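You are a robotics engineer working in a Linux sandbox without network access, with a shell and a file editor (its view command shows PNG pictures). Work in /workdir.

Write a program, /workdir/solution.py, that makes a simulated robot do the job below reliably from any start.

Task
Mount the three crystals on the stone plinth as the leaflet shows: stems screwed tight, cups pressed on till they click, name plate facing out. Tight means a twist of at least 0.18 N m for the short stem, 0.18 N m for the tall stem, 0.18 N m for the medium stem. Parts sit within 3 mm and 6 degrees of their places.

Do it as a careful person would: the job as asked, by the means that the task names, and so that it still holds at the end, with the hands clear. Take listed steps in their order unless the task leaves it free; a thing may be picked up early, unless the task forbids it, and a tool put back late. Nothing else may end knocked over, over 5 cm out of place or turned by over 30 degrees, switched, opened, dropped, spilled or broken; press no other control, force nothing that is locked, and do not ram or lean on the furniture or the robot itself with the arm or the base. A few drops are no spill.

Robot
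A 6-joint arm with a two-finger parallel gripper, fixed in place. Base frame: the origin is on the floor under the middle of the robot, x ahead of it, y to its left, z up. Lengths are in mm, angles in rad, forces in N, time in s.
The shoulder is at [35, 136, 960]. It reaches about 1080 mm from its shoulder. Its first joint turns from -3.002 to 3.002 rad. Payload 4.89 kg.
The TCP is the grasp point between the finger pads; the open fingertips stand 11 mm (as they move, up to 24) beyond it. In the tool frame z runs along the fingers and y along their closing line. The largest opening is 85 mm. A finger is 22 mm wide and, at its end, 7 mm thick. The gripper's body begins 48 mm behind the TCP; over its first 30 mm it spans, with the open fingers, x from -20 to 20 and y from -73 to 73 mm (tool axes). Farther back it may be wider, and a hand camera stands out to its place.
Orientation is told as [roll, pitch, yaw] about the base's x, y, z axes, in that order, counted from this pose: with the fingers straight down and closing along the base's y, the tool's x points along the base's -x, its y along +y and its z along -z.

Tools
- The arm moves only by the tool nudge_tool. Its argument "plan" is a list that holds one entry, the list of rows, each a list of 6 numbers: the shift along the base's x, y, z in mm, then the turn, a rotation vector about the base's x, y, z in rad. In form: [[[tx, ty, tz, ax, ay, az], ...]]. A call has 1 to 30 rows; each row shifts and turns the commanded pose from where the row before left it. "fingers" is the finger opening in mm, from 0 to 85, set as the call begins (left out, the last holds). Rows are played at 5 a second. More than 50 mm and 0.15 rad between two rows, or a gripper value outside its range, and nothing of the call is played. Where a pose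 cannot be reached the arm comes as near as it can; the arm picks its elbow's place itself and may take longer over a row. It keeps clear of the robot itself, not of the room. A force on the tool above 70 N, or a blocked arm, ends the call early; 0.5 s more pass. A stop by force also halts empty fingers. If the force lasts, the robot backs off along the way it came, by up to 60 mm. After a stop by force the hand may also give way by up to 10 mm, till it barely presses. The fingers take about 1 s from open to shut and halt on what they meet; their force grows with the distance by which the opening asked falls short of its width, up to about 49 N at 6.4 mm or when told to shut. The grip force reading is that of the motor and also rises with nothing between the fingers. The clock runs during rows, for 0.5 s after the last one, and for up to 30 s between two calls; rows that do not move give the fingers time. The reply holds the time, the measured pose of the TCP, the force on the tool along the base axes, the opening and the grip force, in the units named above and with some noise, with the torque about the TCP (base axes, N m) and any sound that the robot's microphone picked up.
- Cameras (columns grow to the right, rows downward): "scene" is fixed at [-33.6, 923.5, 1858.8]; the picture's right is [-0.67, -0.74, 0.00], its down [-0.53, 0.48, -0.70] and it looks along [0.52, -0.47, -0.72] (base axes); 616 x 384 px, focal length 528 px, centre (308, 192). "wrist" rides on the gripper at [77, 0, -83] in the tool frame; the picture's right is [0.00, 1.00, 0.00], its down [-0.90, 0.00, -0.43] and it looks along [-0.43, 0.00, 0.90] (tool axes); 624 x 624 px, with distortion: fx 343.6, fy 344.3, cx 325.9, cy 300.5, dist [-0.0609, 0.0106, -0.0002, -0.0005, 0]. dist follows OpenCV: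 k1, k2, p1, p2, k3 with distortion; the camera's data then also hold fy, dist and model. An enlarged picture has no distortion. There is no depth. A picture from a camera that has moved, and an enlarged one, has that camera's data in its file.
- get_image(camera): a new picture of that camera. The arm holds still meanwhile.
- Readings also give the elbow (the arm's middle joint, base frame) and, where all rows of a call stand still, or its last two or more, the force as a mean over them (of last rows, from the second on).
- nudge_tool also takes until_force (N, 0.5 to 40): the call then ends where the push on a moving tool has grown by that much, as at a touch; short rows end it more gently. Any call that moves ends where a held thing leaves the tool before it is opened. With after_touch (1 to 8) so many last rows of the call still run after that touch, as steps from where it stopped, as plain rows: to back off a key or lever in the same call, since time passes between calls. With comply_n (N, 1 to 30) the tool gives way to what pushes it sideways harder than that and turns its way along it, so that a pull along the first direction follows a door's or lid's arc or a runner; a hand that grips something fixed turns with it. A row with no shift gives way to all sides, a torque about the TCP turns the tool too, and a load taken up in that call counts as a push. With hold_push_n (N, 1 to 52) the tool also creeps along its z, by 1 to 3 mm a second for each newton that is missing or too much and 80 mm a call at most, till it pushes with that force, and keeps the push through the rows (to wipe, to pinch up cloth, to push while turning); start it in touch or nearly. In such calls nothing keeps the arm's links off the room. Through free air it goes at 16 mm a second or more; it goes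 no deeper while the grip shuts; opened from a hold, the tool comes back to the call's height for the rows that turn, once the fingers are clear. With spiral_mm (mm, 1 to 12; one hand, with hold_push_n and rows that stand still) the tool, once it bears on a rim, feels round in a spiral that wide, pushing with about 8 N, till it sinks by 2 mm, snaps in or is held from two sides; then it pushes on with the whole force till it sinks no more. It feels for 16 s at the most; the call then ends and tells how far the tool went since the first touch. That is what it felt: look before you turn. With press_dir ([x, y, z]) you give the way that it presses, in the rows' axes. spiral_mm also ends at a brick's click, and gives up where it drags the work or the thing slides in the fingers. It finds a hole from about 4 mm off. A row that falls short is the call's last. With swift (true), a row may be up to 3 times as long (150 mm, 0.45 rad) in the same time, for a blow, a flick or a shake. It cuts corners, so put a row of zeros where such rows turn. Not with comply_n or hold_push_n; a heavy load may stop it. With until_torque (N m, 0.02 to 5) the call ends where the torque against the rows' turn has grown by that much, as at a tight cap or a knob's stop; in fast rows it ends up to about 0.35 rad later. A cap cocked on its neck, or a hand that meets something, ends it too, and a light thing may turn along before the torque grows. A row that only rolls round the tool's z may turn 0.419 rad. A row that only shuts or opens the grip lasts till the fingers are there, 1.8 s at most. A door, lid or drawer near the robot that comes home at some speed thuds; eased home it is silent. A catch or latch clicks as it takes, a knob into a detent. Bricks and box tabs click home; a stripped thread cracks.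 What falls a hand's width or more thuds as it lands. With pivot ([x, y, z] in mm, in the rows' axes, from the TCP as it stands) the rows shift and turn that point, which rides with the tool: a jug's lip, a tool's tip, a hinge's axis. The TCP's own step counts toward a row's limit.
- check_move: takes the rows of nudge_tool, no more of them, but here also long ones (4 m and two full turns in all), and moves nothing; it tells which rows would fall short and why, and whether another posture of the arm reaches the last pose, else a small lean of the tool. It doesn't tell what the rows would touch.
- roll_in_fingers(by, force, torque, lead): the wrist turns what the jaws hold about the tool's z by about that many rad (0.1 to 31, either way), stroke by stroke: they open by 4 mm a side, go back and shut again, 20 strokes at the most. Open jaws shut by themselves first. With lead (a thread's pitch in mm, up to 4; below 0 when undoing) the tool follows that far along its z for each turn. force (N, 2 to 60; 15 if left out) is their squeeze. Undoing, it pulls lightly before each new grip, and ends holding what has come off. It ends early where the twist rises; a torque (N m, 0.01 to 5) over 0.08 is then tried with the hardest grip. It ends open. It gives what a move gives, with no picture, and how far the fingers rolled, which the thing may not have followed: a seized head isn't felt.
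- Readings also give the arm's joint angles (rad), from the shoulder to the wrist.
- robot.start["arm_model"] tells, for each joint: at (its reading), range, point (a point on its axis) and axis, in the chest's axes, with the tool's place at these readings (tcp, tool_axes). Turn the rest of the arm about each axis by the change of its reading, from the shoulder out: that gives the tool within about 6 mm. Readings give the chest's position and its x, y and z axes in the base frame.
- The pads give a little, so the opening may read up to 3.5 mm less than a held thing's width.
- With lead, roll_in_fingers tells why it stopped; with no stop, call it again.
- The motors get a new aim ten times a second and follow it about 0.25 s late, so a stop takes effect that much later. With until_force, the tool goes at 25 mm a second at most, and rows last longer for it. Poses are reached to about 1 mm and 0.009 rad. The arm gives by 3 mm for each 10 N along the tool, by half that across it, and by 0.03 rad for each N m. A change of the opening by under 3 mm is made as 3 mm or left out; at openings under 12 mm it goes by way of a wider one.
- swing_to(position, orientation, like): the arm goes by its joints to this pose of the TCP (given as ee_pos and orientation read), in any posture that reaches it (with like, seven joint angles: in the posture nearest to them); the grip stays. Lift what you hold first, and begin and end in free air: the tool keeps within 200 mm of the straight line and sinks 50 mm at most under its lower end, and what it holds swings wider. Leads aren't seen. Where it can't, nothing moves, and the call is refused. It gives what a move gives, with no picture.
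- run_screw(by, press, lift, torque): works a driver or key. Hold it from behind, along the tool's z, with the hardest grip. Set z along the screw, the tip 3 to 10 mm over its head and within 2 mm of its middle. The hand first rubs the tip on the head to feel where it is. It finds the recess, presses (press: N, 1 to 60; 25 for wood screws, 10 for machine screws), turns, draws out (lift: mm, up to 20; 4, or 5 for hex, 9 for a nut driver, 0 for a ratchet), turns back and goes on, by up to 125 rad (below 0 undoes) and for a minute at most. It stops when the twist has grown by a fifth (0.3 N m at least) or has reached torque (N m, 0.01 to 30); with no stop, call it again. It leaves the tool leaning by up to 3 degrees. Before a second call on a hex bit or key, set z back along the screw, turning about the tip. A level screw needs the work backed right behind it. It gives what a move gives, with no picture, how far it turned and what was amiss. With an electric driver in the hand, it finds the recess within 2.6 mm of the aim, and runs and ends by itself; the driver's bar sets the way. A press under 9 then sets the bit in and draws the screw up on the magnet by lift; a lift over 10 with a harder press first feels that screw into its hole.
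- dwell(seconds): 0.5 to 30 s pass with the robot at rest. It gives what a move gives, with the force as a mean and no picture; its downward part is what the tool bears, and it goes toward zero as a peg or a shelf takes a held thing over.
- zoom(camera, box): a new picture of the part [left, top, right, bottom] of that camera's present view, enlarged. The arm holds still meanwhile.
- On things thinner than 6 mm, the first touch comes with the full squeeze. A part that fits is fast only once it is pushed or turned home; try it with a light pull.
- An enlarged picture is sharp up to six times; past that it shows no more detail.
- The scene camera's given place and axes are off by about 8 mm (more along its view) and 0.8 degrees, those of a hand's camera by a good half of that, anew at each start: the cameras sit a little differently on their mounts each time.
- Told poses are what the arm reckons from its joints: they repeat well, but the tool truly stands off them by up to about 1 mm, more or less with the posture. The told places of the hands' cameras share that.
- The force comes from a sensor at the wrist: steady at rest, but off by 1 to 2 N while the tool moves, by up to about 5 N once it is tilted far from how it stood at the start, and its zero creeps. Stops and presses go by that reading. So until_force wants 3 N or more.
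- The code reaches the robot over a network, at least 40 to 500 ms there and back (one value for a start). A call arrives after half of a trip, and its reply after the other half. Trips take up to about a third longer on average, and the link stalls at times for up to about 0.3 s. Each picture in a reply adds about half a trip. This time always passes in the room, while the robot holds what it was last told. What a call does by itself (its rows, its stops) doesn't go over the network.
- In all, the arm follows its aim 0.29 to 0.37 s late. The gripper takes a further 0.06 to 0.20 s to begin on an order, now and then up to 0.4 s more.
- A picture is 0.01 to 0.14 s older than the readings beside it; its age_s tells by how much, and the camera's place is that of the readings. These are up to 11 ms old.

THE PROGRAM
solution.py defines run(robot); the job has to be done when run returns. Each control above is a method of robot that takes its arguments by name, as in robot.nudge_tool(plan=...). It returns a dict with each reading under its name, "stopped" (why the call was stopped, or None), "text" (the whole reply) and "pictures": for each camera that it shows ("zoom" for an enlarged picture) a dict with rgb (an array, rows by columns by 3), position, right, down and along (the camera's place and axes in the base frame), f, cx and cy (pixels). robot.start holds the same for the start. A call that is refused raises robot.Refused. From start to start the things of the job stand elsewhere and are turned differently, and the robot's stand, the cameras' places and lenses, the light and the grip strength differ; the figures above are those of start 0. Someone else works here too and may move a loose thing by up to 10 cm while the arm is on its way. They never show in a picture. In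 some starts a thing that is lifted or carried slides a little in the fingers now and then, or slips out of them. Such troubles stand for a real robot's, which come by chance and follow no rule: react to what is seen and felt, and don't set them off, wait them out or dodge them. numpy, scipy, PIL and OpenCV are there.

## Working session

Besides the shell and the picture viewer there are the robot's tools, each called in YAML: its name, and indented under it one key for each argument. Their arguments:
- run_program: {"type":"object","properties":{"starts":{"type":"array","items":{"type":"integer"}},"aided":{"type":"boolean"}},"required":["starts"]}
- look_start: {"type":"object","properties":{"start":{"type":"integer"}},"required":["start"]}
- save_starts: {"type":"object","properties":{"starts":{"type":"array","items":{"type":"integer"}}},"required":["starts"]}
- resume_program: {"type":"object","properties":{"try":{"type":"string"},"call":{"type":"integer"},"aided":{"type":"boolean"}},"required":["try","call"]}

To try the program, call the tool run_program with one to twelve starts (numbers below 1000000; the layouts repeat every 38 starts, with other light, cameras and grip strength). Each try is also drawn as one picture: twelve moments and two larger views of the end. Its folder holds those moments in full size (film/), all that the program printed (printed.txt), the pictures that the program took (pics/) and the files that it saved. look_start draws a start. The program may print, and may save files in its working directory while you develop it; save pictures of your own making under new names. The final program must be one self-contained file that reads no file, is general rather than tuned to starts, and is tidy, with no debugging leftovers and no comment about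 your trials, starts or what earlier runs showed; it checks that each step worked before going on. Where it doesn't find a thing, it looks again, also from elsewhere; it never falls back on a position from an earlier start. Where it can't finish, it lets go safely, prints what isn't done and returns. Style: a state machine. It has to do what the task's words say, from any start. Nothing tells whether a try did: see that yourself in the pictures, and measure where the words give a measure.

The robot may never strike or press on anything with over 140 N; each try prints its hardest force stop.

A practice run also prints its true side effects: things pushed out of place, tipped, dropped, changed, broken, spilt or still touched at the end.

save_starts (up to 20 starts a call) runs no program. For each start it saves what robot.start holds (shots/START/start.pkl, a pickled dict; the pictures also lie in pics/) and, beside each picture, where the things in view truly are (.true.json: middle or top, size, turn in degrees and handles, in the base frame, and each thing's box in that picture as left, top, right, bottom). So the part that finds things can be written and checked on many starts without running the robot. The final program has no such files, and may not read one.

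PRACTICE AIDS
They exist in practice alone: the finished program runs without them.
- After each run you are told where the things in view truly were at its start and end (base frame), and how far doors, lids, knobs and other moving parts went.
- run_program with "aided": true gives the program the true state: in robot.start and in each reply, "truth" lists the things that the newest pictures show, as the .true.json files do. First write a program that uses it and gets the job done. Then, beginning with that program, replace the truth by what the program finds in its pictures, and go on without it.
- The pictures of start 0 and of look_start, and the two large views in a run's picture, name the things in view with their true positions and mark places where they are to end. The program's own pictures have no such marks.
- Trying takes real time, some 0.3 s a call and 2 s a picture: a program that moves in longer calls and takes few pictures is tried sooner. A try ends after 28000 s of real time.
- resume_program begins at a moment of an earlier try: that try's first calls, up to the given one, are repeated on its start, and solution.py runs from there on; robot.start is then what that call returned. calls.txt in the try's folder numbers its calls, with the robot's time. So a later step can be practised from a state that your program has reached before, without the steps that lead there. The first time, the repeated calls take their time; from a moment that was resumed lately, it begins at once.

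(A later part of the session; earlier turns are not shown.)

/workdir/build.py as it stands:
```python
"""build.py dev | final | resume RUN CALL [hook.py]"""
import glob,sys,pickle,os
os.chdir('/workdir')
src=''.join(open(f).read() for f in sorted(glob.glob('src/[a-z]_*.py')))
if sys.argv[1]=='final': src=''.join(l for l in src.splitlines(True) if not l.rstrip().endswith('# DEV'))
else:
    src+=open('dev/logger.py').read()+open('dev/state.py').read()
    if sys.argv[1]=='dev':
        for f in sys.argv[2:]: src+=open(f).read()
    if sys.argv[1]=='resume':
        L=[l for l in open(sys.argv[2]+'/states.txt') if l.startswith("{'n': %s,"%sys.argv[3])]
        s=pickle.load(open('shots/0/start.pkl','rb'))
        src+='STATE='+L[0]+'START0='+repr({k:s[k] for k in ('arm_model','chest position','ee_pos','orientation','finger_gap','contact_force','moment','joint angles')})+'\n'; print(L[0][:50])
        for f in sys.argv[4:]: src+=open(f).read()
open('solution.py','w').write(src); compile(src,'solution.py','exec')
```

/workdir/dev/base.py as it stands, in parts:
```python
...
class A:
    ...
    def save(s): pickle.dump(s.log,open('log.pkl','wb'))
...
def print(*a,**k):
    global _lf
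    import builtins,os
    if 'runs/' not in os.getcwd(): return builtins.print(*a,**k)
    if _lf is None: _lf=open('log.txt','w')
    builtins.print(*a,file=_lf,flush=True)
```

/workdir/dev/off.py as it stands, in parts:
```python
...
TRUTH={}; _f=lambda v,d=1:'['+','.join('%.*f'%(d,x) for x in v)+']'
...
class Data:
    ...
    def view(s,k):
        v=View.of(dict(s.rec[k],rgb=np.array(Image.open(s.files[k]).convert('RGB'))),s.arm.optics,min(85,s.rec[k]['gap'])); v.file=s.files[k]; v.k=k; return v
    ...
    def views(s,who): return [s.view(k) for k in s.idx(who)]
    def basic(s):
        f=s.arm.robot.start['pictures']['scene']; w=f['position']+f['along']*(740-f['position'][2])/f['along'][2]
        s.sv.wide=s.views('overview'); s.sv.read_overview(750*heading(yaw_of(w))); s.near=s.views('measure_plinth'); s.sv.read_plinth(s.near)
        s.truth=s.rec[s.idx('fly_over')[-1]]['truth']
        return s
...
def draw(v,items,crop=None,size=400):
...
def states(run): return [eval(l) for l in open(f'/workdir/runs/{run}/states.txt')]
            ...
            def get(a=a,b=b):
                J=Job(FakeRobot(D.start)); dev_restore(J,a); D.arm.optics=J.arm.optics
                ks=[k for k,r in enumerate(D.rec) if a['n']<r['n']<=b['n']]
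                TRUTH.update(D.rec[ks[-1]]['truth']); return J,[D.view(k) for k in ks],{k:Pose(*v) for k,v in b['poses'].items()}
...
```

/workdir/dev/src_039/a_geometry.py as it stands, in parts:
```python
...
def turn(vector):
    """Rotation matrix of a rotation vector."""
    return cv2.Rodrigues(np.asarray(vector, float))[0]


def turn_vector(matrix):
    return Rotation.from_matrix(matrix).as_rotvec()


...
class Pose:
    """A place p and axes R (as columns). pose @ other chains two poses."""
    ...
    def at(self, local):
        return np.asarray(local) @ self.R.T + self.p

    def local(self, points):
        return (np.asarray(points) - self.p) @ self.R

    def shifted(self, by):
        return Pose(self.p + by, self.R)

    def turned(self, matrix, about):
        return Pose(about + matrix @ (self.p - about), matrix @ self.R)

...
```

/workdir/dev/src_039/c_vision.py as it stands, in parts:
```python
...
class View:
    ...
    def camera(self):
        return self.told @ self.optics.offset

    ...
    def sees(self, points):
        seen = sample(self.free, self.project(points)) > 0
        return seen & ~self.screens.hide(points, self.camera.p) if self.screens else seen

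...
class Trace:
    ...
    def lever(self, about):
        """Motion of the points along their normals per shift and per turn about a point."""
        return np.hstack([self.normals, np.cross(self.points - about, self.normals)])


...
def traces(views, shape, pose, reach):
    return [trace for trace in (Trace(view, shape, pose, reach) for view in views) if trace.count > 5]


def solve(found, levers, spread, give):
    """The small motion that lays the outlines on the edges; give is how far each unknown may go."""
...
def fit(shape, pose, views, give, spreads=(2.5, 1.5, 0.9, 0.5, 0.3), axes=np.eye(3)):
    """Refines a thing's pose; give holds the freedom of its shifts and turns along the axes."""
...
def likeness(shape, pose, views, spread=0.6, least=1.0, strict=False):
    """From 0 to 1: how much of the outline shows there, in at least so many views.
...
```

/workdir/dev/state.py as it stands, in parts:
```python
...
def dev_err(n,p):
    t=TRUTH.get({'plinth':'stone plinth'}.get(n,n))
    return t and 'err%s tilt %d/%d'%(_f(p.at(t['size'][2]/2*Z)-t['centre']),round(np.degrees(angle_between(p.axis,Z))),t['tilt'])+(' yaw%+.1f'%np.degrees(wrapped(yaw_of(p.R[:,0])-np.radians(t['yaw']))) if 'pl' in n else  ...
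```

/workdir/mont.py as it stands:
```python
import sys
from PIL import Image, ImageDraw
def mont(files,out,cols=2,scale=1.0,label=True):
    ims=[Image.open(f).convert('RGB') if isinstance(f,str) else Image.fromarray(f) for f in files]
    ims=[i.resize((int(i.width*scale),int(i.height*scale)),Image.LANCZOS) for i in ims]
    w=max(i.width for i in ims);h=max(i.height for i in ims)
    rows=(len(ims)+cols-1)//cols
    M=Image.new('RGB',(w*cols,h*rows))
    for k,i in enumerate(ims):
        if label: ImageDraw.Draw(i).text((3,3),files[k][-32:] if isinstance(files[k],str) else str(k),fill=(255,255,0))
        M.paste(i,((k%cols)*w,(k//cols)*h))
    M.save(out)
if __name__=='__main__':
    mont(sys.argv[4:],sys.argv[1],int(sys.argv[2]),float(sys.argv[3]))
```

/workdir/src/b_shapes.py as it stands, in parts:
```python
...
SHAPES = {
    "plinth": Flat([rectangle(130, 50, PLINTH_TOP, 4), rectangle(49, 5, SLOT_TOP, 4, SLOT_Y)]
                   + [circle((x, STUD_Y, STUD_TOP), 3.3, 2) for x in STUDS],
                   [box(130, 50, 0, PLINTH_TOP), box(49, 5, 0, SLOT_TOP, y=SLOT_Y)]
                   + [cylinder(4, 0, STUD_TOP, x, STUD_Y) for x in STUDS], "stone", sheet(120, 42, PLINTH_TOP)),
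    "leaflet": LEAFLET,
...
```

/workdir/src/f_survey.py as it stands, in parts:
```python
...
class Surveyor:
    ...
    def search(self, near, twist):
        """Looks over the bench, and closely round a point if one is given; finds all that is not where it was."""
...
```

run_program:
  starts: [103,104,49,50,51,52,53,54,55,56]
  aided: true

```text
start 103: the program ran to its end; ended at 69 s after 54 calls; force stops 0; side effects: none; picture: runs/041_start103/film.png
truly, at the start (base frame, mm): stone plinth middle [539.0, -469.0, 764.0], turned -148.0 degrees; step plate middle [417.0, -365.0, 761.0], turned -128.0 degrees; name plate middle [451.0, -711.0, 765.0], turned -128.0 degrees; rose quartz ball middle [256.0, -526.0, 764.0], turned 49.0 degrees; amethyst point middle [172.0, -706.0, 778.0], turned 91.0 degrees; selenite tower middle [353.0, -678.0, 784.0], turned -172.0 degrees; short stem middle [868.0, -306.0, 753.0], turned 38.0 degrees; claw cup middle [794.0, -213.0, 757.0], turned -87.0 degrees; tall stem middle [721.0, -133.0, 753.0], turned 96.0 degrees; deep cup middle [691.0, -365.0, 766.0], turned -29.0 degrees; medium stem middle [562.0, -250.0, 753.0], turned 126.0 degrees; wide cup middle [603.0, -177.0, 750.0], turned 169.0 degrees; blue lead middle [810.0, -46.0, 743.0]; blue plug middle [850.0, -137.0, 746.0], turned -135.0 degrees; green lead middle [902.0, 46.0, 743.0]; peg board middle [690.0, -286.0, 749.0], turned -135.0 degrees
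truly, at the end (base frame, mm): stone plinth middle [539.0, -469.0, 764.0], turned -148.0 degrees; step plate middle [417.0, -365.0, 761.0], turned -128.0 degrees; name plate middle [451.0, -711.0, 765.0], turned -128.0 degrees; rose quartz ball middle [256.0, -526.0, 764.0], turned 49.0 degrees; amethyst point middle [172.0, -706.0, 778.0], turned 91.0 degrees; selenite tower middle [353.0, -678.0, 784.0], turned -172.0 degrees; short stem middle [868.0, -306.0, 753.0], turned 38.0 degrees; claw cup middle [794.0, -213.0, 757.0], turned -87.0 degrees; tall stem middle [721.0, -133.0, 753.0], turned 96.0 degrees; deep cup middle [691.0, -365.0, 766.0], turned -29.0 degrees; medium stem middle [562.0, -250.0, 753.0], turned 126.0 degrees; wide cup middle [603.0, -177.0, 750.0], turned 169.0 degrees; crystal stand leaflet middle [583.0, -800.0, 873.0], turned -133.0 degrees; crystal board middle [392.0, -665.0, 749.0], turned -128.0 degrees

start 104: the program ran to its end; ended at 77 s after 54 calls; force stops 0; side effects: none; picture: runs/041_start104/film.png
truly, at the start (base frame, mm): stone plinth middle [664.0, -24.0, 764.0], turned -101.0 degrees; step plate middle [545.0, -45.0, 761.0], turned -90.0 degrees; name plate middle [750.0, -269.0, 765.0], turned -56.0 degrees; rose quartz ball middle [502.0, -412.0, 764.0], turned -50.0 degrees; amethyst point middle [524.0, -193.0, 778.0], turned -13.0 degrees; selenite tower middle [458.0, -102.0, 774.0], turned 121.0 degrees; short stem middle [503.0, 240.0, 753.0], turned 28.0 degrees; claw cup middle [453.0, 77.0, 757.0], turned -113.0 degrees; tall stem middle [886.0, 90.0, 753.0], turned -136.0 degrees; deep cup middle [874.0, 284.0, 756.0], turned -77.0 degrees; medium stem middle [671.0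, 197.0, 763.0], turned -125.0 degrees; wide cup middle [836.0, 221.0, 750.0], turned 65.0 degrees; blue lead middle [555.0, 490.0, 743.0]; peg board middle [640.0, 235.0, 749.0], turned -90.0 degrees; blue plug middle [648.0, 454.0, 746.0], turned -90.0 degrees; blue plug middle [648.0, 526.0, 746.0], turned -90.0 degrees
truly, at the end (base frame, mm): stone plinth middle [664.0, -24.0, 764.0], turned -101.0 degrees; step plate middle [545.0, -45.0, 761.0], turned -90.0 degrees; name plate middle [750.0, -269.0, 765.0], turned -56.0 degrees; amethyst point middle [524.0, -193.0, 778.0], turned -13.0 degrees; selenite tower middle [458.0, -102.0, 774.0], turned 121.0 degrees; short stem middle [503.0, 240.0, 753.0], turned 28.0 degrees; claw cup middle [453.0, 77.0, 757.0], turned -113.0 degrees; tall stem middle [886.0, 90.0, 753.0], turned -136.0 degrees; deep cup middle [874.0, 284.0, 756.0], turned -77.0 degrees; medium stem middle [671.0, 197.0, 763.0], turned -125.0 degrees; wide cup middle [836.0, 221.0, 750.0], turned 65.0 degrees; crystal board middle [688.0, -311.0, 749.0], turned -56.0 degrees; crystal stand leaflet middle [1026.0, -139.0, 873.0], turned -91.0 degrees

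start 49: the program ran to its end; ended at 77 s after 54 calls; force stops 0; side effects: none; picture: runs/041_start49/film.png
truly, at the start (base frame, mm): stone plinth middle [754.0, 220.0, 764.0], turned -96.0 degrees; step plate middle [570.0, 250.0, 761.0], turned -82.0 degrees; name plate middle [801.0, -17.0, 765.0], turned -95.0 degrees; rose quartz ball middle [536.0, -51.0, 764.0], turned 135.0 degrees; amethyst point middle [644.0, 113.0, 778.0], turned -85.0 degrees; selenite tower middle [713.0, -152.0, 774.0], turned 31.0 degrees; short stem middle [847.0, 558.0, 753.0], turned 159.0 degrees; claw cup middle [708.0, 603.0, 757.0], turned 153.0 degrees; tall stem middle [653.0, 338.0, 753.0], turned 81.0 degrees; deep cup middle [601.0, 530.0, 766.0], turned -87.0 degrees; medium stem middle [608.0, 609.0, 753.0], turned 156.0 degrees; wide cup middle [796.0, 409.0, 755.0], turned 70.0 degrees; plate rest middle [570.0, 250.0, 749.0], turned -82.0 degrees; crystal board middle [727.0, -10.0, 749.0], turned -95.0 degrees; peg board middle [690.0, 485.0, 749.0], turned -90.0 degrees
truly, at the end (base frame, mm): stone plinth middle [754.0, 220.0, 764.0], turned -96.0 degrees; step plate middle [570.0, 250.0, 761.0], turned -82.0 degrees; name plate middle [801.0, -17.0, 765.0], turned -95.0 degrees; rose quartz ball middle [536.0, -51.0, 764.0], turned 135.0 degrees; amethyst point middle [644.0, 113.0, 778.0], turned -85.0 degrees; selenite tower middle [713.0, -152.0, 774.0], turned 31.0 degrees; short stem middle [847.0, 558.0, 753.0], turned 159.0 degrees; claw cup middle [708.0, 603.0, 757.0], turned 153.0 degrees; tall stem middle [653.0, 338.0, 753.0], turned 81.0 degrees; deep cup middle [601.0, 530.0, 766.0], turned -87.0 degrees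; medium stem middle [608.0, 609.0, 753.0], turned 156.0 degrees; wide cup middle [796.0, 409.0, 755.0], turned 70.0 degrees; crystal board middle [727.0, -10.0, 749.0], turned -95.0 degrees; crystal stand leaflet middle [1054.0, 128.0, 873.0], turned -86.0 degrees

start 50: the program ran to its end; ended at 85 s after 54 calls; force stops 0; side effects: none; picture: runs/041_start50/film.png
truly, at the start (base frame, mm): stone plinth middle [669.0, 168.0, 764.0], turned -94.0 degrees; step plate middle [556.0, 166.0, 761.0], turned -87.0 degrees; name plate middle [715.0, -75.0, 765.0], turned -90.0 degrees; rose quartz ball middle [649.0, -197.0, 764.0], turned -66.0 degrees; amethyst point middle [488.0, 114.0, 778.0], turned 95.0 degrees; selenite tower middle [671.0, 16.0, 778.0], turned -82.0 degrees; short stem middle [802.0, 414.0, 753.0], turned 106.0 degrees; claw cup middle [787.0, 87.0, 757.0], turned 157.0 degrees; tall stem middle [558.0, 299.0, 754.0], turned 115.0 degrees; deep cup middle [507.0, 562.0, 756.0], turned -102.0 degrees; medium stem middle [480.0, 440.0, 753.0], turned 137.0 degrees; wide cup middle [691.0, 354.0, 750.0], turned 38.0 degrees; crystal board middle [640.0, -75.0, 749.0], turned -90.0 degrees; plate rest middle [556.0, 166.0, 749.0], turned -87.0 degrees; crystal stand leaflet middle [994.0, 33.0, 873.0], turned -99.0 degrees
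truly, at the end (base frame, mm): stone plinth middle [669.0, 168.0, 764.0], turned -94.0 degrees; step plate middle [556.0, 166.0, 761.0], turned -87.0 degrees; name plate middle [715.0, -75.0, 765.0], turned -90.0 degrees; rose quartz ball middle [649.0, -197.0, 764.0], turned -66.0 degrees; amethyst point middle [488.0, 114.0, 778.0], turned 95.0 degrees; selenite tower middle [671.0, 16.0, 778.0], turned -82.0 degrees; short stem middle [802.0, 414.0, 753.0], turned 106.0 degrees; claw cup middle [787.0, 87.0, 757.0], turned 157.0 degrees; tall stem middle [558.0, 299.0, 754.0], turned 115.0 degrees; deep cup middle [507.0, 562.0, 756.0], turned -102.0 degrees; medium stem middle [480.0, 440.0, 753.0], turned 137.0 degrees; wide cup middle [691.0, 354.0, 750.0], turned 38.0 degrees; crystal board middle [640.0, -75.0, 749.0], turned -90.0 degrees; crystal stand leaflet middle [994.0, 33.0, 873.0], turned -99.0 degrees

start 51: the program ran to its end; ended at 67 s after 54 calls; force stops 0; side effects: none; picture: runs/041_start51/film.png
truly, at the start (base frame, mm): stone plinth middle [418.0, -723.0, 764.0], turned 70.0 degrees; step plate middle [286.0, -630.0, 761.0], turned -132.0 degrees; name plate middle [204.0, -932.0, 765.0], turned -135.0 degrees; rose quartz ball middle [245.0, -527.0, 764.0], turned 164.0 degrees; amethyst point middle [327.0, -888.0, 778.0], turned 154.0 degrees; selenite tower middle [97.0, -725.0, 774.0], turned -106.0 degrees; short stem middle [640.0, -605.0, 753.0], turned -104.0 degrees; claw cup middle [543.0, -580.0, 767.0], turned -120.0 degrees; tall stem middle [615.0, -563.0, 759.0], turned -67.0 degrees; deep cup middle [436.0, -391.0, 756.0], turned -20.0 degrees; medium stem middle [362.0, -485.0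, 753.0], turned 107.0 degrees; wide cup middle [704.0, -498.0, 750.0], turned 67.0 degrees; plate rest middle [286.0, -630.0, 749.0], turned -132.0 degrees; peg board middle [551.0, -514.0, 749.0], turned -130.0 degrees
truly, at the end (base frame, mm): stone plinth middle [418.0, -723.0, 764.0], turned 70.0 degrees; step plate middle [286.0, -630.0, 761.0], turned -132.0 degrees; name plate middle [204.0, -932.0, 765.0], turned -135.0 degrees; amethyst point middle [327.0, -888.0, 778.0], turned 154.0 degrees; selenite tower middle [97.0, -725.0, 774.0], turned -106.0 degrees; short stem middle [640.0, -605.0, 753.0], turned -104.0 degrees; claw cup middle [543.0, -580.0, 767.0], turned -120.0 degrees; tall stem middle [615.0, -563.0, 759.0], turned -67.0 degrees; deep cup middle [436.0, -391.0, 756.0], turned -20.0 degrees; medium stem middle [362.0, -485.0, 753.0], turned 107.0 degrees; wide cup middle [704.0, -498.0, 750.0], turned 67.0 degrees; crystal board middle [151.0, -880.0, 749.0], turned -135.0 degrees; crystal stand leaflet middle [382.0, -1066.0, 873.0], turned -137.0 degrees; plate rest middle [286.0, -630.0, 749.0], turned -132.0 degrees

start 52: the program ran to its end; ended at 67 s after 54 calls; force stops 0; side effects: none; picture: runs/041_start52/film.png
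truly, at the start (base frame, mm): stone plinth middle [920.0, 262.0, 764.0], turned -84.0 degrees; step plate middle [654.0, 182.0, 761.0], turned -76.0 degrees; name plate middle [956.0, 6.0, 765.0], turned -93.0 degrees; rose quartz ball middle [868.0, -113.0, 764.0], turned 41.0 degrees; amethyst point middle [791.0, -158.0, 778.0], turned -6.0 degrees; selenite tower middle [729.0, -74.0, 774.0], turned 114.0 degrees; short stem middle [622.0, 477.0, 753.0], turned 104.0 degrees; claw cup middle [766.0, 326.0, 757.0], turned -60.0 degrees; tall stem middle [608.0, 372.0, 750.0], turned 111.0 degrees; deep cup middle [691.0, 440.0, 766.0], turned 71.0 degrees; medium stem middle [645.0, 541.0, 753.0], turned -18.0 degrees; wide cup middle [731.0, 639.0, 750.0], turned -42.0 degrees; plate rest middle [654.0, 182.0, 749.0], turned -76.0 degrees
truly, at the end (base frame, mm): stone plinth middle [920.0, 262.0, 764.0], turned -84.0 degrees; step plate middle [654.0, 182.0, 761.0], turned -76.0 degrees; name plate middle [956.0, 6.0, 765.0], turned -93.0 degrees; rose quartz ball middle [868.0, -113.0, 764.0], turned 41.0 degrees; amethyst point middle [791.0, -158.0, 778.0], turned -6.0 degrees; selenite tower middle [729.0, -74.0, 774.0], turned 114.0 degrees; short stem middle [622.0, 477.0, 753.0], turned 104.0 degrees; claw cup middle [766.0, 326.0, 757.0], turned -60.0 degrees; tall stem middle [608.0, 372.0, 750.0], turned 111.0 degrees; deep cup middle [691.0, 440.0, 766.0], turned 71.0 degrees; medium stem middle [645.0, 541.0, 753.0], turned -18.0 degrees; wide cup middle [731.0, 639.0, 750.0], turned -42.0 degrees; crystal board middle [881.0, 10.0, 749.0], turned -93.0 degrees; crystal stand leaflet middle [1133.0, 163.0, 873.0], turned -93.0 degrees

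start 53: the program ran to its end; ended at 73 s after 54 calls; force stops 0; side effects: none; picture: runs/041_start53/film.png
truly, at the start (base frame, mm): stone plinth middle [722.0, 297.0, 764.0], turned -92.0 degrees; step plate middle [580.0, 290.0, 761.0], turned -67.0 degrees; name plate middle [794.0, -4.0, 765.0], turned -96.0 degrees; rose quartz ball middle [710.0, 115.0, 764.0], turned 13.0 degrees; amethyst point middle [580.0, 13.0, 778.0], turned 163.0 degrees; selenite tower middle [558.0, 93.0, 774.0], turned 49.0 degrees; short stem middle [816.0, 354.0, 753.0], turned -126.0 degrees; claw cup middle [836.0, 644.0, 757.0], turned 172.0 degrees; tall stem middle [857.0, 508.0, 753.0], turned 106.0 degrees; deep cup middle [693.0, 584.0, 766.0], turned -69.0 degrees; medium stem middle [545.0, 515.0, 753.0], turned -69.0 degrees; wide cup middle [622.0, 654.0, 750.0], turned 132.0 degrees; plate rest middle [580.0, 290.0, 749.0], turned -67.0 degrees
truly, at the end (base frame, mm): stone plinth middle [722.0, 297.0, 764.0], turned -92.0 degrees; step plate middle [580.0, 290.0, 761.0], turned -67.0 degrees; name plate middle [794.0, -4.0, 765.0], turned -96.0 degrees; rose quartz ball middle [710.0, 115.0, 764.0], turned 13.0 degrees; amethyst point middle [580.0, 13.0, 778.0], turned 163.0 degrees; selenite tower middle [558.0, 93.0, 774.0], turned 49.0 degrees; short stem middle [816.0, 354.0, 753.0], turned -126.0 degrees; claw cup middle [836.0, 644.0, 757.0], turned 172.0 degrees; tall stem middle [857.0, 508.0, 753.0], turned 106.0 degrees; deep cup middle [693.0, 584.0, 766.0], turned -69.0 degrees; medium stem middle [545.0, 515.0, 753.0], turned -69.0 degrees; wide cup middle [622.0, 654.0, 750.0], turned 132.0 degrees; crystal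 stand leaflet middle [1002.0, 45.0, 873.0], turned -105.0 degrees; crystal board middle [719.0, 4.0, 749.0], turned -96.0 degrees

start 54: the program ran to its end; ended at 84 s after 54 calls; force stops 0; side effects: none; picture: runs/041_start54/film.png
truly, at the start (base frame, mm): stone plinth middle [783.0, 205.0, 764.0], turned -80.0 degrees; step plate middle [652.0, 233.0, 761.0], turned -80.0 degrees; name plate middle [741.0, -38.0, 765.0], turned -93.0 degrees; rose quartz ball middle [865.0, -111.0, 764.0], turned 168.0 degrees; amethyst point middle [704.0, -171.0, 778.0], turned -76.0 degrees; selenite tower middle [891.0, 188.0, 774.0], turned 1.0 degrees; short stem middle [631.0, 382.0, 753.0], turned 74.0 degrees; claw cup middle [768.0, 425.0, 767.0], turned 159.0 degrees; tall stem middle [875.0, 563.0, 754.0], turned 31.0 degrees; deep cup middle [670.0, 598.0, 756.0], turned -67.0 degrees; medium stem middle [569.0, 332.0, 753.0], turned 141.0 degrees; wide cup middle [930.0, 381.0, 750.0], turned -34.0 degrees; crystal board middle [666.0, -34.0, 749.0], turned -93.0 degrees
truly, at the end (base frame, mm): stone plinth middle [783.0, 205.0, 764.0], turned -80.0 degrees; step plate middle [652.0, 233.0, 761.0], turned -80.0 degrees; name plate middle [741.0, -38.0, 765.0], turned -93.0 degrees; rose quartz ball middle [865.0, -111.0, 764.0], turned 168.0 degrees; amethyst point middle [704.0, -171.0, 778.0], turned -76.0 degrees; selenite tower middle [891.0, 188.0, 774.0], turned 1.0 degrees; short stem middle [631.0, 382.0, 753.0], turned 74.0 degrees; claw cup middle [768.0, 425.0, 767.0], turned 159.0 degrees; tall stem middle [875.0, 563.0, 754.0], turned 31.0 degrees; deep cup middle [670.0, 598.0, 756.0], turned -67.0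 degrees; medium stem middle [569.0, 332.0, 753.0], turned 141.0 degrees; wide cup middle [930.0, 381.0, 750.0], turned -34.0 degrees; crystal board middle [666.0, -34.0, 749.0], turned -93.0 degrees; crystal stand leaflet middle [1058.0, 102.0, 873.0], turned -92.0 degrees

start 55: the program ran to its end; ended at 67 s after 54 calls; force stops 0; side effects: none; picture: runs/041_start55/film.png
truly, at the start (base frame, mm): stone plinth middle [760.0, 62.0, 764.0], turned -100.0 degrees; step plate middle [640.0, 80.0, 761.0], turned -90.0 degrees; name plate middle [777.0, -250.0, 765.0], turned -122.0 degrees; rose quartz ball middle [597.0, -119.0, 764.0], turned 170.0 degrees; amethyst point middle [675.0, -242.0, 788.0], turned -167.0 degrees; selenite tower middle [862.0, -192.0, 774.0], turned -55.0 degrees; short stem middle [864.0, 285.0, 753.0], turned 7.0 degrees; claw cup middle [958.0, 378.0, 757.0], turned -116.0 degrees; tall stem middle [881.0, 214.0, 753.0], turned 76.0 degrees; deep cup middle [869.0, 65.0, 756.0], turned 180.0 degrees; medium stem middle [556.0, 115.0, 753.0], turned -131.0 degrees; wide cup middle [583.0, 330.0, 750.0], turned 178.0 degrees; plate rest middle [640.0, 80.0, 749.0], turned -90.0 degrees; peg board middle [740.0, 335.0, 749.0], turned -90.0 degrees
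truly, at the end (base frame, mm): stone plinth middle [760.0, 62.0, 764.0], turned -100.0 degrees; step plate middle [640.0, 80.0, 761.0], turned -90.0 degrees; name plate middle [777.0, -250.0, 765.0], turned -122.0 degrees; rose quartz ball middle [597.0, -119.0, 764.0], turned 170.0 degrees; amethyst point middle [675.0, -242.0, 788.0], turned -167.0 degrees; selenite tower middle [862.0, -192.0, 774.0], turned -55.0 degrees; short stem middle [864.0, 285.0, 753.0], turned 7.0 degrees; claw cup middle [958.0, 378.0, 757.0], turned -116.0 degrees; tall stem middle [881.0, 214.0, 753.0], turned 76.0 degrees; deep cup middle [869.0, 65.0, 756.0], turned 180.0 degrees; medium stem middle [556.0, 115.0, 753.0], turned -131.0 degrees; wide cup middle [583.0, 330.0, 750.0], turned 178.0 degrees; crystal board middle [713.0, -210.0, 749.0], turned -122.0 degrees; crystal stand leaflet middle [1093.0, -16.0, 873.0], turned -82.0 degrees

start 56: the program ran to its end; ended at 72 s after 54 calls; force stops 0; side effects: none; picture: runs/041_start56/film.png
truly, at the start (base frame, mm): stone plinth middle [824.0, 211.0, 764.0], turned -92.0 degrees; step plate middle [672.0, 237.0, 761.0], turned -97.0 degrees; name plate middle [924.0, -68.0, 765.0], turned -91.0 degrees; rose quartz ball middle [670.0, -172.0, 764.0], turned -66.0 degrees; amethyst point middle [805.0, -181.0, 751.0], turned 176.0 degrees; selenite tower middle [694.0, 20.0, 774.0], turned 16.0 degrees; short stem middle [707.0, 384.0, 753.0], turned -92.0 degrees; claw cup middle [911.0, 473.0, 767.0], turned 81.0 degrees; tall stem middle [921.0, 276.0, 753.0], turned -138.0 degrees; deep cup middle [645.0, 534.0, 756.0], turned -86.0 degrees; medium stem middle [850.0, 559.0, 753.0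], turned 88.0 degrees; wide cup middle [769.0, 610.0, 750.0], turned 175.0 degrees; plate rest middle [672.0, 237.0, 749.0], turned -97.0 degrees
truly, at the end (base frame, mm): stone plinth middle [824.0, 211.0, 764.0], turned -92.0 degrees; step plate middle [672.0, 237.0, 761.0], turned -97.0 degrees; name plate middle [924.0, -68.0, 765.0], turned -91.0 degrees; rose quartz ball middle [670.0, -172.0, 764.0], turned -66.0 degrees; amethyst point middle [805.0, -181.0, 751.0], turned 176.0 degrees; selenite tower middle [694.0, 20.0, 774.0], turned 16.0 degrees; short stem middle [707.0, 384.0, 753.0], turned -92.0 degrees; claw cup middle [911.0, 473.0, 767.0], turned 81.0 degrees; tall stem middle [921.0, 276.0, 753.0], turned -138.0 degrees; deep cup middle [645.0, 534.0, 756.0], turned -86.0 degrees; medium stem middle [850.0, 559.0, 753.0], turned 88.0 degrees; wide cup middle [769.0, 610.0, 750.0], turned 175.0 degrees; crystal board middle [849.0, -67.0, 749.0], turned -91.0 degrees; crystal stand leaflet middle [1106.0, 176.0, 873.0], turned -94.0 degrees
```

```bash
cd /workdir && python build.py final; cat > dev/first.py <<'E'
import glob,sys,re,numpy as np
for d in sorted(glob.glob('/workdir/runs/%s*'%sys.argv[1])):
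    L=open(d+'/log.txt').read(); s=eval(open(d+'/states.txt').readline()); b=s['bench']; R=np.array(b[0][1])
    P=eval(re.search(r'PARTS (.*)',L)[1].replace('np.float64','')); bad=[]
    m=re.search(r'FOUND (.*)',L)
    for n,e in (eval(m[1]) if m else {}).items():
        v=[float(x) for x in re.findall(r'-?[\d.]+',e)]
        if v and (np.linalg.norm(v[:3])>4 or abs(v[3]-v[4])>12 and 'ball' not in n): bad.append((n,e))
    print(d[-9:],'%.1f %.0f %.0f'%(np.degrees(np.arctan2(R[1,0],R[0,0])),b[2][0]-b[1][0],b[2][1]-b[1][1]),'other' if 'other leaflet' in s['poses'] else '-',min(P.items(),key=lambda e:e[1]),bad,re.findall(r'MISSING (.*)',L),len(re.findall('Setback',L)))
E
python dev/first.py 041
```

```text
_start103 -45.1 705 1816 - ('shor', 0.45) [] ['[]'] 0
_start104 0.0 705 1789 other ('shor', 0.47) [] ['[]'] 0
1_start49 0.0 704 1814 other ('medi', 0.41) [] ['[]'] 0
1_start50 0.0 705 1819 other ('shor', 0.52) [] ['[]'] 0
1_start51 -44.9 698 1705 other ('shor', 0.42) [] ['[]'] 0
1_start52 0.0 699 1814 other ('shor', 0.44) [] ['[]'] 0
1_start53 0.0 704 1814 other ('shor', 0.47) [] ['[]'] 0
1_start54 0.0 704 1810 other ('shor', 0.44) [] ['[]'] 0
1_start55 -0.4 701 1791 other ('shor', 0.26) [('amethyst point', 'err[-2.9,1.0,2.6] tilt 1/0')] ["['step plate', 'short stem', 'medium stem']"] 0
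1_start56 0.0 704 1814 other ('shor', 0.46) [] ['[]'] 0
```

```bash
cd /workdir && grep 'FLAT\|PARTS\|FOUND\|JUDGE' runs/041_start55/log.txt; sed -n 152,267p src/c_vision.py; cat > /tmp/a.py <<'E'
exec(open('/workdir/dev/off.py').read())
D=Data('/workdir/runs/041_start55').basic(); TRUTH.update(D.truth); o=D.arm.optics.offset
p=D.scene.poses['plinth']; print(dev_err('plinth',p),o.p,np.degrees(turn_vector(o.R)),likeness(SHAPES['plinth'],p,D.near),[round(likeness(SHAPES['plinth'],p,[v]),2) for v in D.near+D.sv.wide])
ims=[draw(v,[('plinth',p)],(p.at(30*Z),155),400) for v in D.near[:6]]
Image.fromarray(np.vstack([np.hstack(ims[:3]),np.hstack(ims[3:])])).save('/tmp/a.png')
E
OMP_NUM_THREADS=1 timeout 500 python /tmp/a.py
```

```text
JUDGE plinth 0.49
JUDGE plinth 0.49
JUDGE plinth 0.32
JUDGE plinth 0.32
JUDGE plinth 0.27
JUDGE plinth 0.26
JUDGE plinth 0.26
JUDGE plinth 0.24
JUDGE plinth 0.24
JUDGE step plate 0.03
JUDGE step plate 0.03
JUDGE step plate 0.03
FLAT crystal board [0.68, 0.44, 0.44, 0.44, 0.37, 0.35, 0.34, 0.31]
FLAT peg board [0.63, 0.54, 0.41, 0.39, 0.35, 0.34, 0.32, 0.31]
FLAT step plate [0.4, 0.3, 0.25, 0.25, 0.24, 0.23, 0.16, 0.14]
FLAT plate rest [0.43, 0.42, 0.41, 0.4, 0.36, 0.34, 0.26, 0.21]
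JUDGE name plate 0.56
PARTS {'step': 0.27, 'shor': 0.26, 'tall': 0.35, 'medi': 0.27, 'claw': 0.37, 'deep': 0.43, 'wide': 0.52, 'rose': 0.59, 'amet': 0.4, 'sele': 0.41}
FOUND {'name plate': 'err[-2.2,0.8,-0.3] tilt 0/0 yaw-0.1', 'wide cup': 'err[-1.4,1.3,-0.7] tilt 4/0', 'rose quartz ball': 'err[-1.9,1.5,2.3] tilt 0/0', 'tall stem': 'err[-2.3,-1.3,0.6] tilt 92/91', 'claw cup': 'err[-2.2,-1.8,0.3] tilt 6/0', 'deep cup': 'err[-1.8,-0.6,-0.1] tilt 3/0', 'amethyst point': 'err[-2.9,1.0,2.6] tilt 1/0', 'selenite tower': 'err[-2.6,-0.1,1.2] tilt 1/0'}
def best_views(views, points, count):
    """Up to count views that show most of the points, from directions as different as possible."""
    middle = np.mean(points, axis=0)
    shares = [view.sees(points).mean() for view in views]
    left = [(view, share, unit(view.camera.p - middle)) for view, share in zip(views, shares) if share > 0.4]
    chosen = []

    def worth(entry):
        view, share, ray = entry
        apart = min([angle_between(ray, other[2]) for other in chosen], default=0.5)
        return share ** 2 * ray[2] / np.sqrt(view.grain(middle)) * (0.05 + min(apart, 0.5))

    while left and len(chosen) < count:
        chosen.append(left.pop(int(np.argmax([worth(entry) for entry in left]))))
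    return [entry[0] for entry in chosen]


# ---------------------------------------------------------------- fitting outlines

class Trace:
    """The edges that one view shows within reach (mm) of each point of a thing's outline."""

    def __init__(self, view, shape, pose, reach):
        camera = view.camera
        outline = shape.outline(pose.local(camera.p))
        outline = outline[view.sees(pose.at(outline[:, :3]))]
        self.view, self.count, self.colour = view, len(outline), shape.colour_from(pose.local(camera.p))
        if not self.count:
            return
        self.points = pose.at(outline[:, :3])
        across = np.cross(unit(self.points - camera.p), outline[:, 3:6] @ pose.R.T)
        self.weights = outline[:, 6] * np.linalg.norm(across, axis=1)
        self.normals = unit(across)
        self.grain = view.grain(self.points.mean(0))
        step = max(0.7 * self.grain, reach / 24)
        steps = step * np.arange(-int(reach / step) - 2, int(reach / step) + 3)
        uv = view.project(self.points)
        per_mm = view.project(self.points + self.normals) - uv
        strength, c, s = view.edges(uv[:, None] + steps[:, None] * per_mm[:, None])
        seen = self.normals @ camera.R
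        angle = 2 * np.arctan2(seen[:, 1:2], seen[:, :1])
        aligned = ramp(c * np.cos(angle) + s * np.sin(angle), 0.55, 0.93)[:, 1:-1]
        before, here, after = strength[:, :-2], strength[:, 1:-1], strength[:, 2:]
        peak = (here > before) & (here >= after)
        self.sure = peak * aligned * here ** 2 / (here ** 2 + 1)
        self.pull = self.sure * np.sqrt(np.minimum(here, 9.0))
        self.offsets = steps[1:-1] + peak * step * 0.5 * (before - after) / np.minimum(before - 2 * here + after, -1e-6)

    def _near(self, moved, spread):
        return np.exp(-0.5 * ((self.offsets - moved) / max(spread, 0.8 * self.grain)) ** 2)

    def targets(self, moved, spread):
        """Where the edges draw each point along its normal, and how firmly."""
        pull = self.pull * self._near(moved[:, None], spread)
        total = pull.sum(1) + 1e-9
        firm = self.weights * total / (total + 0.3) / max(spread, 0.8 * self.grain) ** 2
        return (pull * self.offsets).sum(1) / total, firm

    def found(self, spread):
        return self.weights @ (self.sure * self._near(0.0, spread)).max(1)

    def lever(self, about):
        """Motion of the points along their normals per shift and per turn about a point."""
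        return np.hstack([self.normals, np.cross(self.points - about, self.normals)])


def apart(shape, a, b):
    """How far any part of a thing moves from one pose to the other."""
    return np.linalg.norm(a.at(shape.patch) - b.at(shape.patch), axis=1).max()


def traces(views, shape, pose, reach):
    return [trace for trace in (Trace(view, shape, pose, reach) for view in views) if trace.count > 5]


def solve(found, levers, spread, give):
    """The small motion that lays the outlines on the edges; give is how far each unknown may go."""
    step = np.zeros(len(give))
    for _ in range(4):
        matrix, vector = np.diag(1 / (np.square(give) + 1e-14)), np.zeros(len(give))
        for trace, lever in zip(found, levers):
            target, firm = trace.targets(lever @ step, spread)
            matrix += 0.1 * lever.T @ (firm[:, None] * lever)
            vector += 0.1 * lever.T @ (firm * target)
        step = np.linalg.solve(matrix, vector)
    return step


LEVEL = (5, 5, 0, 0, 0, 0.2)
UPRIGHT = (5, 5, 5, 0, 0, 0.2)
FREE = (5, 5, 5, 0.15, 0.15, 0.15)


def fit(shape, pose, views, give, spreads=(2.5, 1.5, 0.9, 0.5, 0.3), axes=np.eye(3)):
    """Refines a thing's pose; give holds the freedom of its shifts and turns along the axes."""
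    basis = np.kron(np.eye(2), axes)
    for spread in spreads:
        middle = pose.at(shape.patch.mean(0))
        found = traces(views, shape, pose, 3 * spread)
        step = basis @ solve(found, [trace.lever(middle) @ basis for trace in found], spread, give)
        pose = pose.turned(turn(step[3:]), middle).shifted(step[:3])
    return pose


def calibrate(optics, plinth, views):
    """Fits the plinth's pose and the camera's offset on its mount together."""
    for spread in (6, 5, 4, 3, 2, 1.5, 1, 0.7, 0.5, 0.5, 0.4):
        found = traces(views, SHAPES["plinth"], plinth, 3 * spread)
        levers = [np.hstack([t.lever(plinth.p), -t.lever(t.view.camera.p) @ np.kron(np.eye(2), t.view.camera.R)])
                  for t in found]
        step = solve(found, levers, spread, (8, 8, 2, 0, 0, 0.1, 4, 4, 4, 0.008, 0.008, 0.008))
        plinth = plinth.turned(turn(step[3:6]), plinth.p).shifted(step[:3])
        optics.offset = optics.offset @ Pose(step[6:9], turn(step[9:]))
    return plinth


err[-1.6,0.1,0.2] tilt 0/0 yaw-0.6 [ 2.67  4.25 -2.38] [-0.52 -0.31 -0.25] 0.7693021120449326 [0.75, 0.86, 0.82, 0.8, 0.43, 0.89, 0.77, 0.58, 0.62, 0.64, 0.64, 0.63]
```

View /tmp/a.png

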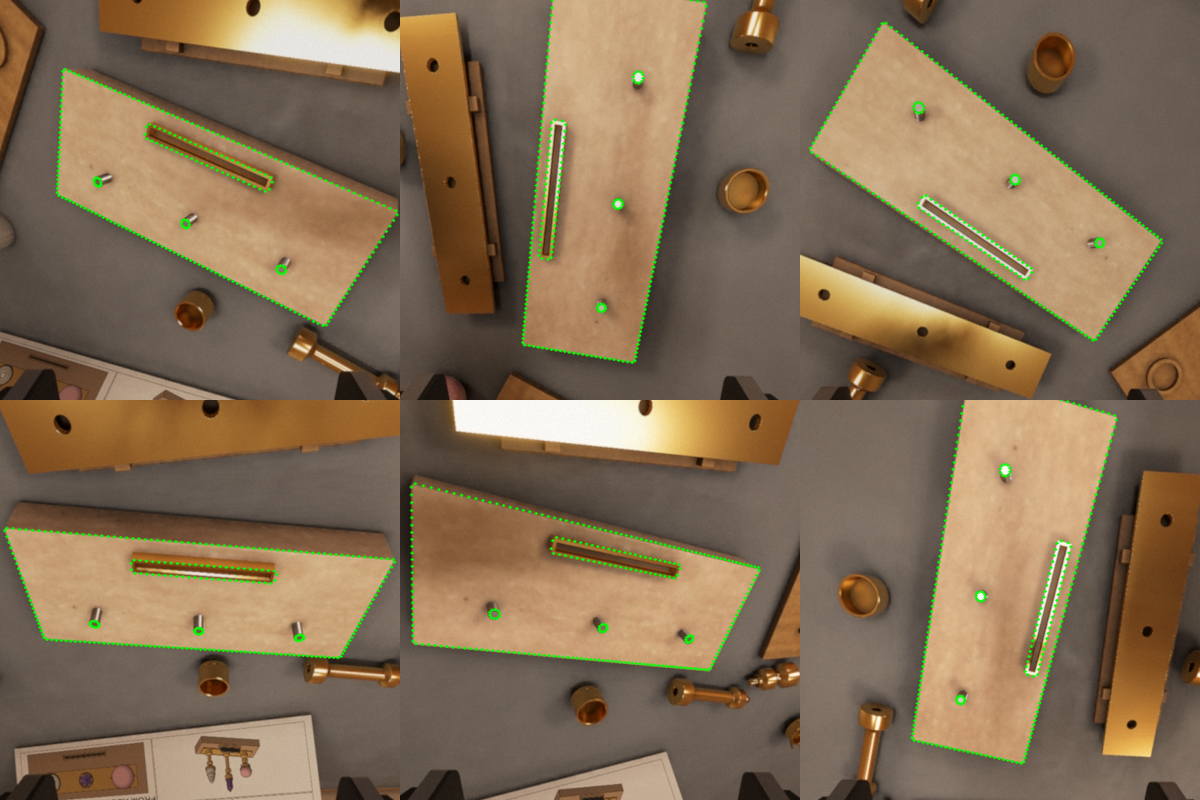

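```bash
cd /workdir && cat > /tmp/a.py <<'E'
exec(open('/workdir/dev/off.py').read())
for run in ('041_start55','041_start52'):
  D=Data('/workdir/runs/'+run).basic(); TRUTH.update(D.truth); p=D.scene.poses['plinth']; sh=SHAPES['plinth']; print(run,dev_err('plinth',p))
  for v in D.sv.wide+D.near+D.views('fly_over'):
    if v.sees(p.at(sh.patch)).mean()<0.7: continue
    q=fit(sh,p,[v],(5,5,8,0,0,0.05),(4,3,2,1.5,1,0.5,0.4),v.camera.R); m=sh.patch.mean(0)
    print(v.k,D.rec[v.k]['who'][:6],'age',D.rec[v.k].get('age_s'),(q.at(m)-p.at(m))@v.camera.R,'rot %.2f'%np.degrees(turn_vector(q.R@p.R.T)@v.camera.axis),'at',v.camera.local(p.at(m)).round(),round(likeness(sh,p,[v]),2),round(likeness(sh,q,[v]),2))
E
OMP_NUM_THREADS=1 timeout 500 python /tmp/a.py; grep -n 'measure_plinth' runs/041_start55/log.txt | cut -c1-150
```

```text
041_start55 err[-1.6,0.1,0.2] tilt 0/0 yaw-0.6
0 overvi age 0.023 [ 3.47  1.35 -6.69] rot 0.12 at [-238. -188.  584.] 0.58 0.69
1 overvi age 0.023 [ 0.04  2.33 -6.74] rot 0.04 at [  60. -216.  619.] 0.62 0.7
2 overvi age 0.027 [-2.48  1.37 -4.94] rot -0.02 at [ 342. -149.  540.] 0.64 0.68
3 overvi age 0.053 [-2.47 -0.57 -5.06] rot -0.05 at [265.  31. 598.] 0.64 0.7
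4 overvi age 0.048 [ 1.48 -0.12 -7.33] rot 0.07 at [-153.   13.  640.] 0.63 0.71
5 measur age 0.031 [-0.13 -0.37 -0.02] rot -0.01 at [ -3. -87. 295.] 0.75 0.83
6 measur age 0.044 [ 0.04  0.37 -0.72] rot -0.00 at [  8. -92. 288.] 0.86 0.9
7 measur age 0.031 [-0.29 -0.47  0.89] rot 0.02 at [   5. -103.  288.] 0.82 0.89
8 measur age 0.05 [-0.36 -0.25  0.59] rot 0.10 at [ -1. -90. 297.] 0.8 0.84
9 measur age 0.045 [ 0.09  1.17 -0.88] rot 0.15 at [ -3. -88. 294.] 0.43 0.8
10 measur age 0.036 [ 0.09 -0.01  0.02] rot 0.02 at [-10. -97. 288.] 0.89 0.9
11 measur age 0.035 [-0.16 -0.15  0.39] rot -0.03 at [  -5. -103.  288.] 0.77 0.78
13 fly_ov age 0.027 [-1.08  2.99 -3.2 ] rot 0.10 at [345. -72. 421.] 0.05 0.54
15 fly_ov age 0.051 [-0.02  1.16 -1.51] rot 0.04 at [169. -57. 421.] 0.36 0.76
17 fly_ov age 0.029 [-0.48 -0.11 -1.51] rot 0.03 at [-11. -44. 425.] 0.56 0.6
18 fly_ov age 0.042 [-0.96 -1.28 -1.71] rot 0.02 at [-191.  -42.  430.] 0.15 0.7
20 fly_ov age 0.053 [-0.94 -2.33 -3.24] rot 0.03 at [-372.  -52.  433.] 0.07 0.57
24 fly_ov age 0.03 [-0.35 -1.24 -1.43] rot 0.04 at [-191. -217.  330.] 0.14 0.88
29 fly_ov age 0.049 [-0.11  1.   -0.97] rot -0.00 at [ 158. -218.  326.] 0.77 0.9
041_start52 err[-0.6,0.1,0.1] tilt 0/0 yaw+0.1
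0 overvi age 0.019 [ 3.82 -0.83 -8.2 ] rot -0.20 at [-305.   12.  686.] 0.6 0.67
1 overvi age 0.016 [ 0.51 -0.21 -9.87] rot -0.12 at [-17. -44. 749.] 0.62 0.7
2 overvi age 0.038 [-2.74 -0.33 -7.68] rot -0.00 at [276.  -1. 697.] 0.64 0.69
5 measur age 0.034 [-0.06 -0.03  0.15] rot -0.01 at [  0. -89. 284.] 0.86 0.87
6 measur age 0.028 [ 0.01  0.09 -0.01] rot 0.03 at [-13. -86. 288.] 0.91 0.92
7 measur age 0.035 [ 0.08 -0.08  0.14] rot -0.01 at [-13. -74. 292.] 0.93 0.94
8 measur age 0.032 [-0.02 -0.03  0.04] rot 0.02 at [ -0. -89. 282.] 0.86 0.86
9 measur age 0.029 [-0.03  0.06 -0.43] rot 0.01 at [  2. -91. 287.] 0.84 0.86
10 measur age 0.024 [-0.07  0.14  0.12] rot -0.01 at [  7. -78. 292.] 0.9 0.91
11 measur age 0.032 [-0.04  0.12 -0.05] rot -0.04 at [ -1. -71. 294.] 0.92 0.94
24 fly_ov age 0.03 [-0.   -0.36 -0.31] rot -0.01 at [-190.  -99.  381.] 0.69 0.79
29 fly_ov age 0.025 [-0.32  0.01 -0.51] rot -0.05 at [ 165. -106.  397.] 0.74 0.76
12:#11 t16 travel<measure_plinth<survey 11 | [747.9,148.5,973.7] [-0.401,-0.098,0.159] F[-0.1,-0.4,-0.1] M[0.07,-0.02,0.03] g85.0/0 
13:#12 pic5 measure_plinth<survey
14:#13 t20 travel<measure_plinth<survey 17 | [763.0,6.4,982.4] [-0.077,0.115,-1.627] F[-0.1,0.7,0.2] M[-0.10,0.01,0.00] g85.0/0 
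15:#14 pic6 measure_plinth<survey
16:#15 t24 travel<measure_plinth<survey 14 | [657.2,58.7,971.3] [0.156,0.255,-2.707] F[-0.3,-0.5,0.1] M[0.08,-0.04,-0.02] g85.0/0 
17:#16 pic7 measure_plinth<survey
18:#17 t30 travel<measure_plinth<survey 24 | [664.5,72.8,974.3] [-0.003,-0.548,-0.100] F[-1.0,-0.4,-0.3] M[0.06,-0.17,-0.01] g85.0/0 
19:#18 pic8 measure_plinth<survey
20:#19 t32 travel<measure_plinth<survey 9 | [732.7,-7.7,978.3] [0.335,-0.246,0.023] F[-0.6,0.1,0.7] M[-0.08,-0.05,-0.08] g85.0/0 
21:#20 pic9 measure_plinth<survey
22:#21 t36 travel<measure_plinth<survey 15 | [747.2,117.8,984.3] [0.005,0.099,1.616] F[-0.1,0.1,0.3] M[-0.02,-0.02,0.02] g85.0/0 
23:#22 pic10 measure_plinth<survey
24:#23 t39 travel<measure_plinth<survey 12 | [658.4,71.7,971.4] [-0.241,0.208,2.443] F[-0.9,0.0,0.3] M[0.00,-0.10,-0.04] g85.0/0 
25:#24 pic11 measure_plinth<survey
```

```bash
cd /workdir && cat > /tmp/a.py <<'E'
exec(open('/workdir/dev/off.py').read())
sh=SHAPES['plinth']
def cal(optics,plinth,views,spreads,give=(8, 8, 2, 0, 0, 0.1, 4, 4, 4, 0.008, 0.008, 0.008)):
    for spread in spreads:
        found = traces(views, sh, plinth, 3 * spread)
        levers = [np.hstack([t.lever(plinth.p), -t.lever(t.view.camera.p) @ np.kron(np.eye(2), t.view.camera.R)]) for t in found]
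        step = solve(found, levers, spread, give)
        plinth = plinth.turned(turn(step[3:6]), plinth.p).shifted(step[:3])
        optics.offset = optics.offset @ Pose(step[6:9], turn(step[9:]))
    return plinth
for d in sorted(glob.glob('/workdir/runs/041*')):
  D=Data(d).basic(); TRUTH.update(D.truth); p=D.scene.poses['plinth']; o=D.arm.optics; F=[v for v in D.views('fly_over') if v.sees(p.at(sh.patch)).mean()>0.4]
  def rep(tag,p): print('  ',tag,dev_err('plinth',p).replace(' tilt 0/0',''),o.offset.p.round(1),np.degrees(turn_vector(o.offset.R)),'near %.3f fly %.3f'%(likeness(sh,p,D.near,0.3),likeness(sh,p,F,0.3)))
  print(d[-8:]); rep('cur ',p); o0=o.offset
  q=cal(o,p,D.near,(1.5,1.2,1,1,1,0.7,0.7,0.7,0.5,0.5,0.5,0.4,0.4)); rep('near',q)
  q=cal(o,q,D.near+F,(1.0,0.7,0.5,0.5,0.4)); rep('+fly',q)
E
OMP_NUM_THREADS=1 timeout 550 python /tmp/a.py
```

```text
start103
   cur  err[0.5,-0.2,0.3] yaw+0.1 [3.  2.8 1.2] [-0.12  0.27  0.41] near 0.860 fly 0.737
   near err[0.5,-0.2,0.3] yaw-0.1 [3.2 3.6 1.4] [0.03 0.18 0.56] near 0.868 fly 0.514
   +fly err[0.5,-0.2,0.2] yaw+0.2 [3.  2.9 1.4] [-0.1   0.3   0.32] near 0.857 fly 0.822
start104
   cur  err[0.8,-0.6,0.3] yaw+0.3 [-1.6  3.6  2. ] [ 0.17  0.06 -0.26] near 0.865 fly 0.746
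   near err[0.8,-0.6,0.3] yaw+0.2 [-1.3  3.7  2. ] [ 0.21 -0.   -0.25] near 0.867 fly 0.717
   +fly err[0.8,-0.6,0.3] yaw+0.3 [-1.5  3.4  1.9] [ 0.13  0.06 -0.33] near 0.864 fly 0.799
_start49
   cur  err[0.7,-0.1,0.1] yaw-0.6 [ 1.1 -2.  -4. ] [ 0.23 -0.14 -0.15] near 0.843 fly 0.697
   near err[0.7,-0.1,0.0] yaw-0.5 [ 0.9 -2.  -4. ] [ 0.24 -0.08 -0.23] near 0.843 fly 0.778
   +fly err[0.7,-0.1,0.1] yaw-0.4 [ 1.2 -2.  -4. ] [ 0.22 -0.12 -0.27] near 0.842 fly 0.801
_start50
   cur  err[-0.6,0.1,-0.3] yaw-0.1 [ 1.6 -3.7 -9.6] [-0.63 -0.35  0.21] near 0.880 fly 0.804
   near err[-0.6,0.1,-0.3] yaw-0.3 [ 1.8 -3.1 -9.5] [-0.52 -0.43  0.36] near 0.883 fly 0.605
   +fly err[-0.6,0.1,-0.3] yaw-0.1 [ 1.6 -3.5 -9.5] [-0.59 -0.33  0.2 ] near 0.880 fly 0.819
_start51
   cur  err[0.8,-0.6,-0.3] yaw-0.3 [ 0.3  0.  -7.7] [ 0.4  -0.71 -0.26] near 0.848 fly 0.745
   near err[0.8,-0.6,-0.3] yaw-0.2 [-0.7 -0.2 -7.7] [ 0.37 -0.52 -0.31] near 0.854 fly 0.559
   +fly err[0.8,-0.6,-0.3] yaw-0.3 [-0.  -0.1 -7.6] [ 0.39 -0.68 -0.2 ] near 0.848 fly 0.777
_start52
   cur  err[-0.6,0.1,0.1] yaw+0.1 [ 1.6 -2.1 -3.6] [0.57 0.26 0.54] near 0.858 fly 0.680
   near err[-0.6,0.1,0.1] yaw+0.2 [ 1.4 -1.3 -3.5] [0.73 0.33 0.45] near 0.867 fly 0.524
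   +fly err[-0.7,0.1,0.2] yaw+0.1 [ 1.4 -2.4 -3.8] [0.52 0.3  0.53] near 0.848 fly 0.720
_start53
   cur  err[0.2,0.0,-0.5] yaw+0.4 [ 0.7 -0.6 -4. ] [0.24 0.07 0.42] near 0.876 fly 0.776
   near err[0.2,-0.0,-0.5] yaw+0.5 [ 0.3 -0.1 -4. ] [0.32 0.17 0.28] near 0.880 fly 0.533
   +fly err[0.2,0.1,-0.5] yaw+0.3 [ 0.3 -0.6 -3.9] [0.23 0.11 0.51] near 0.871 fly 0.843
_start54
   cur  err[-0.1,-0.0,-0.5] yaw-0.4 [ 1.8  1.8 -1.7] [-0.01  0.34 -0.03] near 0.848 fly 0.782
   near err[-0.1,-0.0,-0.5] yaw-0.2 [ 1.5  2.4 -1.5] [ 0.11  0.44 -0.14] near 0.853 fly 0.596
   +fly err[-0.1,-0.0,-0.4] yaw-0.4 [ 1.6  1.9 -1.8] [0.01 0.38 0.02] near 0.848 fly 0.814
_start55
   cur  err[-1.6,0.1,0.2] yaw-0.6 [ 2.7  4.2 -2.4] [-0.52 -0.31 -0.25] near 0.682 fly 0.400
   near err[-1.5,0.0,0.1] yaw-0.2 [ 0.5  4.5 -2.4] [-0.47  0.18 -0.46] near 0.703 fly 0.439
   +fly err[-1.7,-0.0,0.4] yaw-0.2 [ 2.4  3.9 -1.9] [-0.58 -0.16 -0.57] near 0.656 fly 0.705
_start56
   cur  err[-0.4,-0.3,-0.7] yaw-0.5 [  2.1   0.9 -14.2] [-0.33 -0.13  0.08] near 0.845 fly 0.761
   near err[-0.4,-0.3,-0.7] yaw-0.5 [  2.1   1.3 -14.1] [-0.25 -0.13  0.08] near 0.848 fly 0.691
   +fly err[-0.4,-0.3,-0.6] yaw-0.5 [  1.8   0.5 -14.4] [-0.41 -0.08  0.11] near 0.836 fly 0.801
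```

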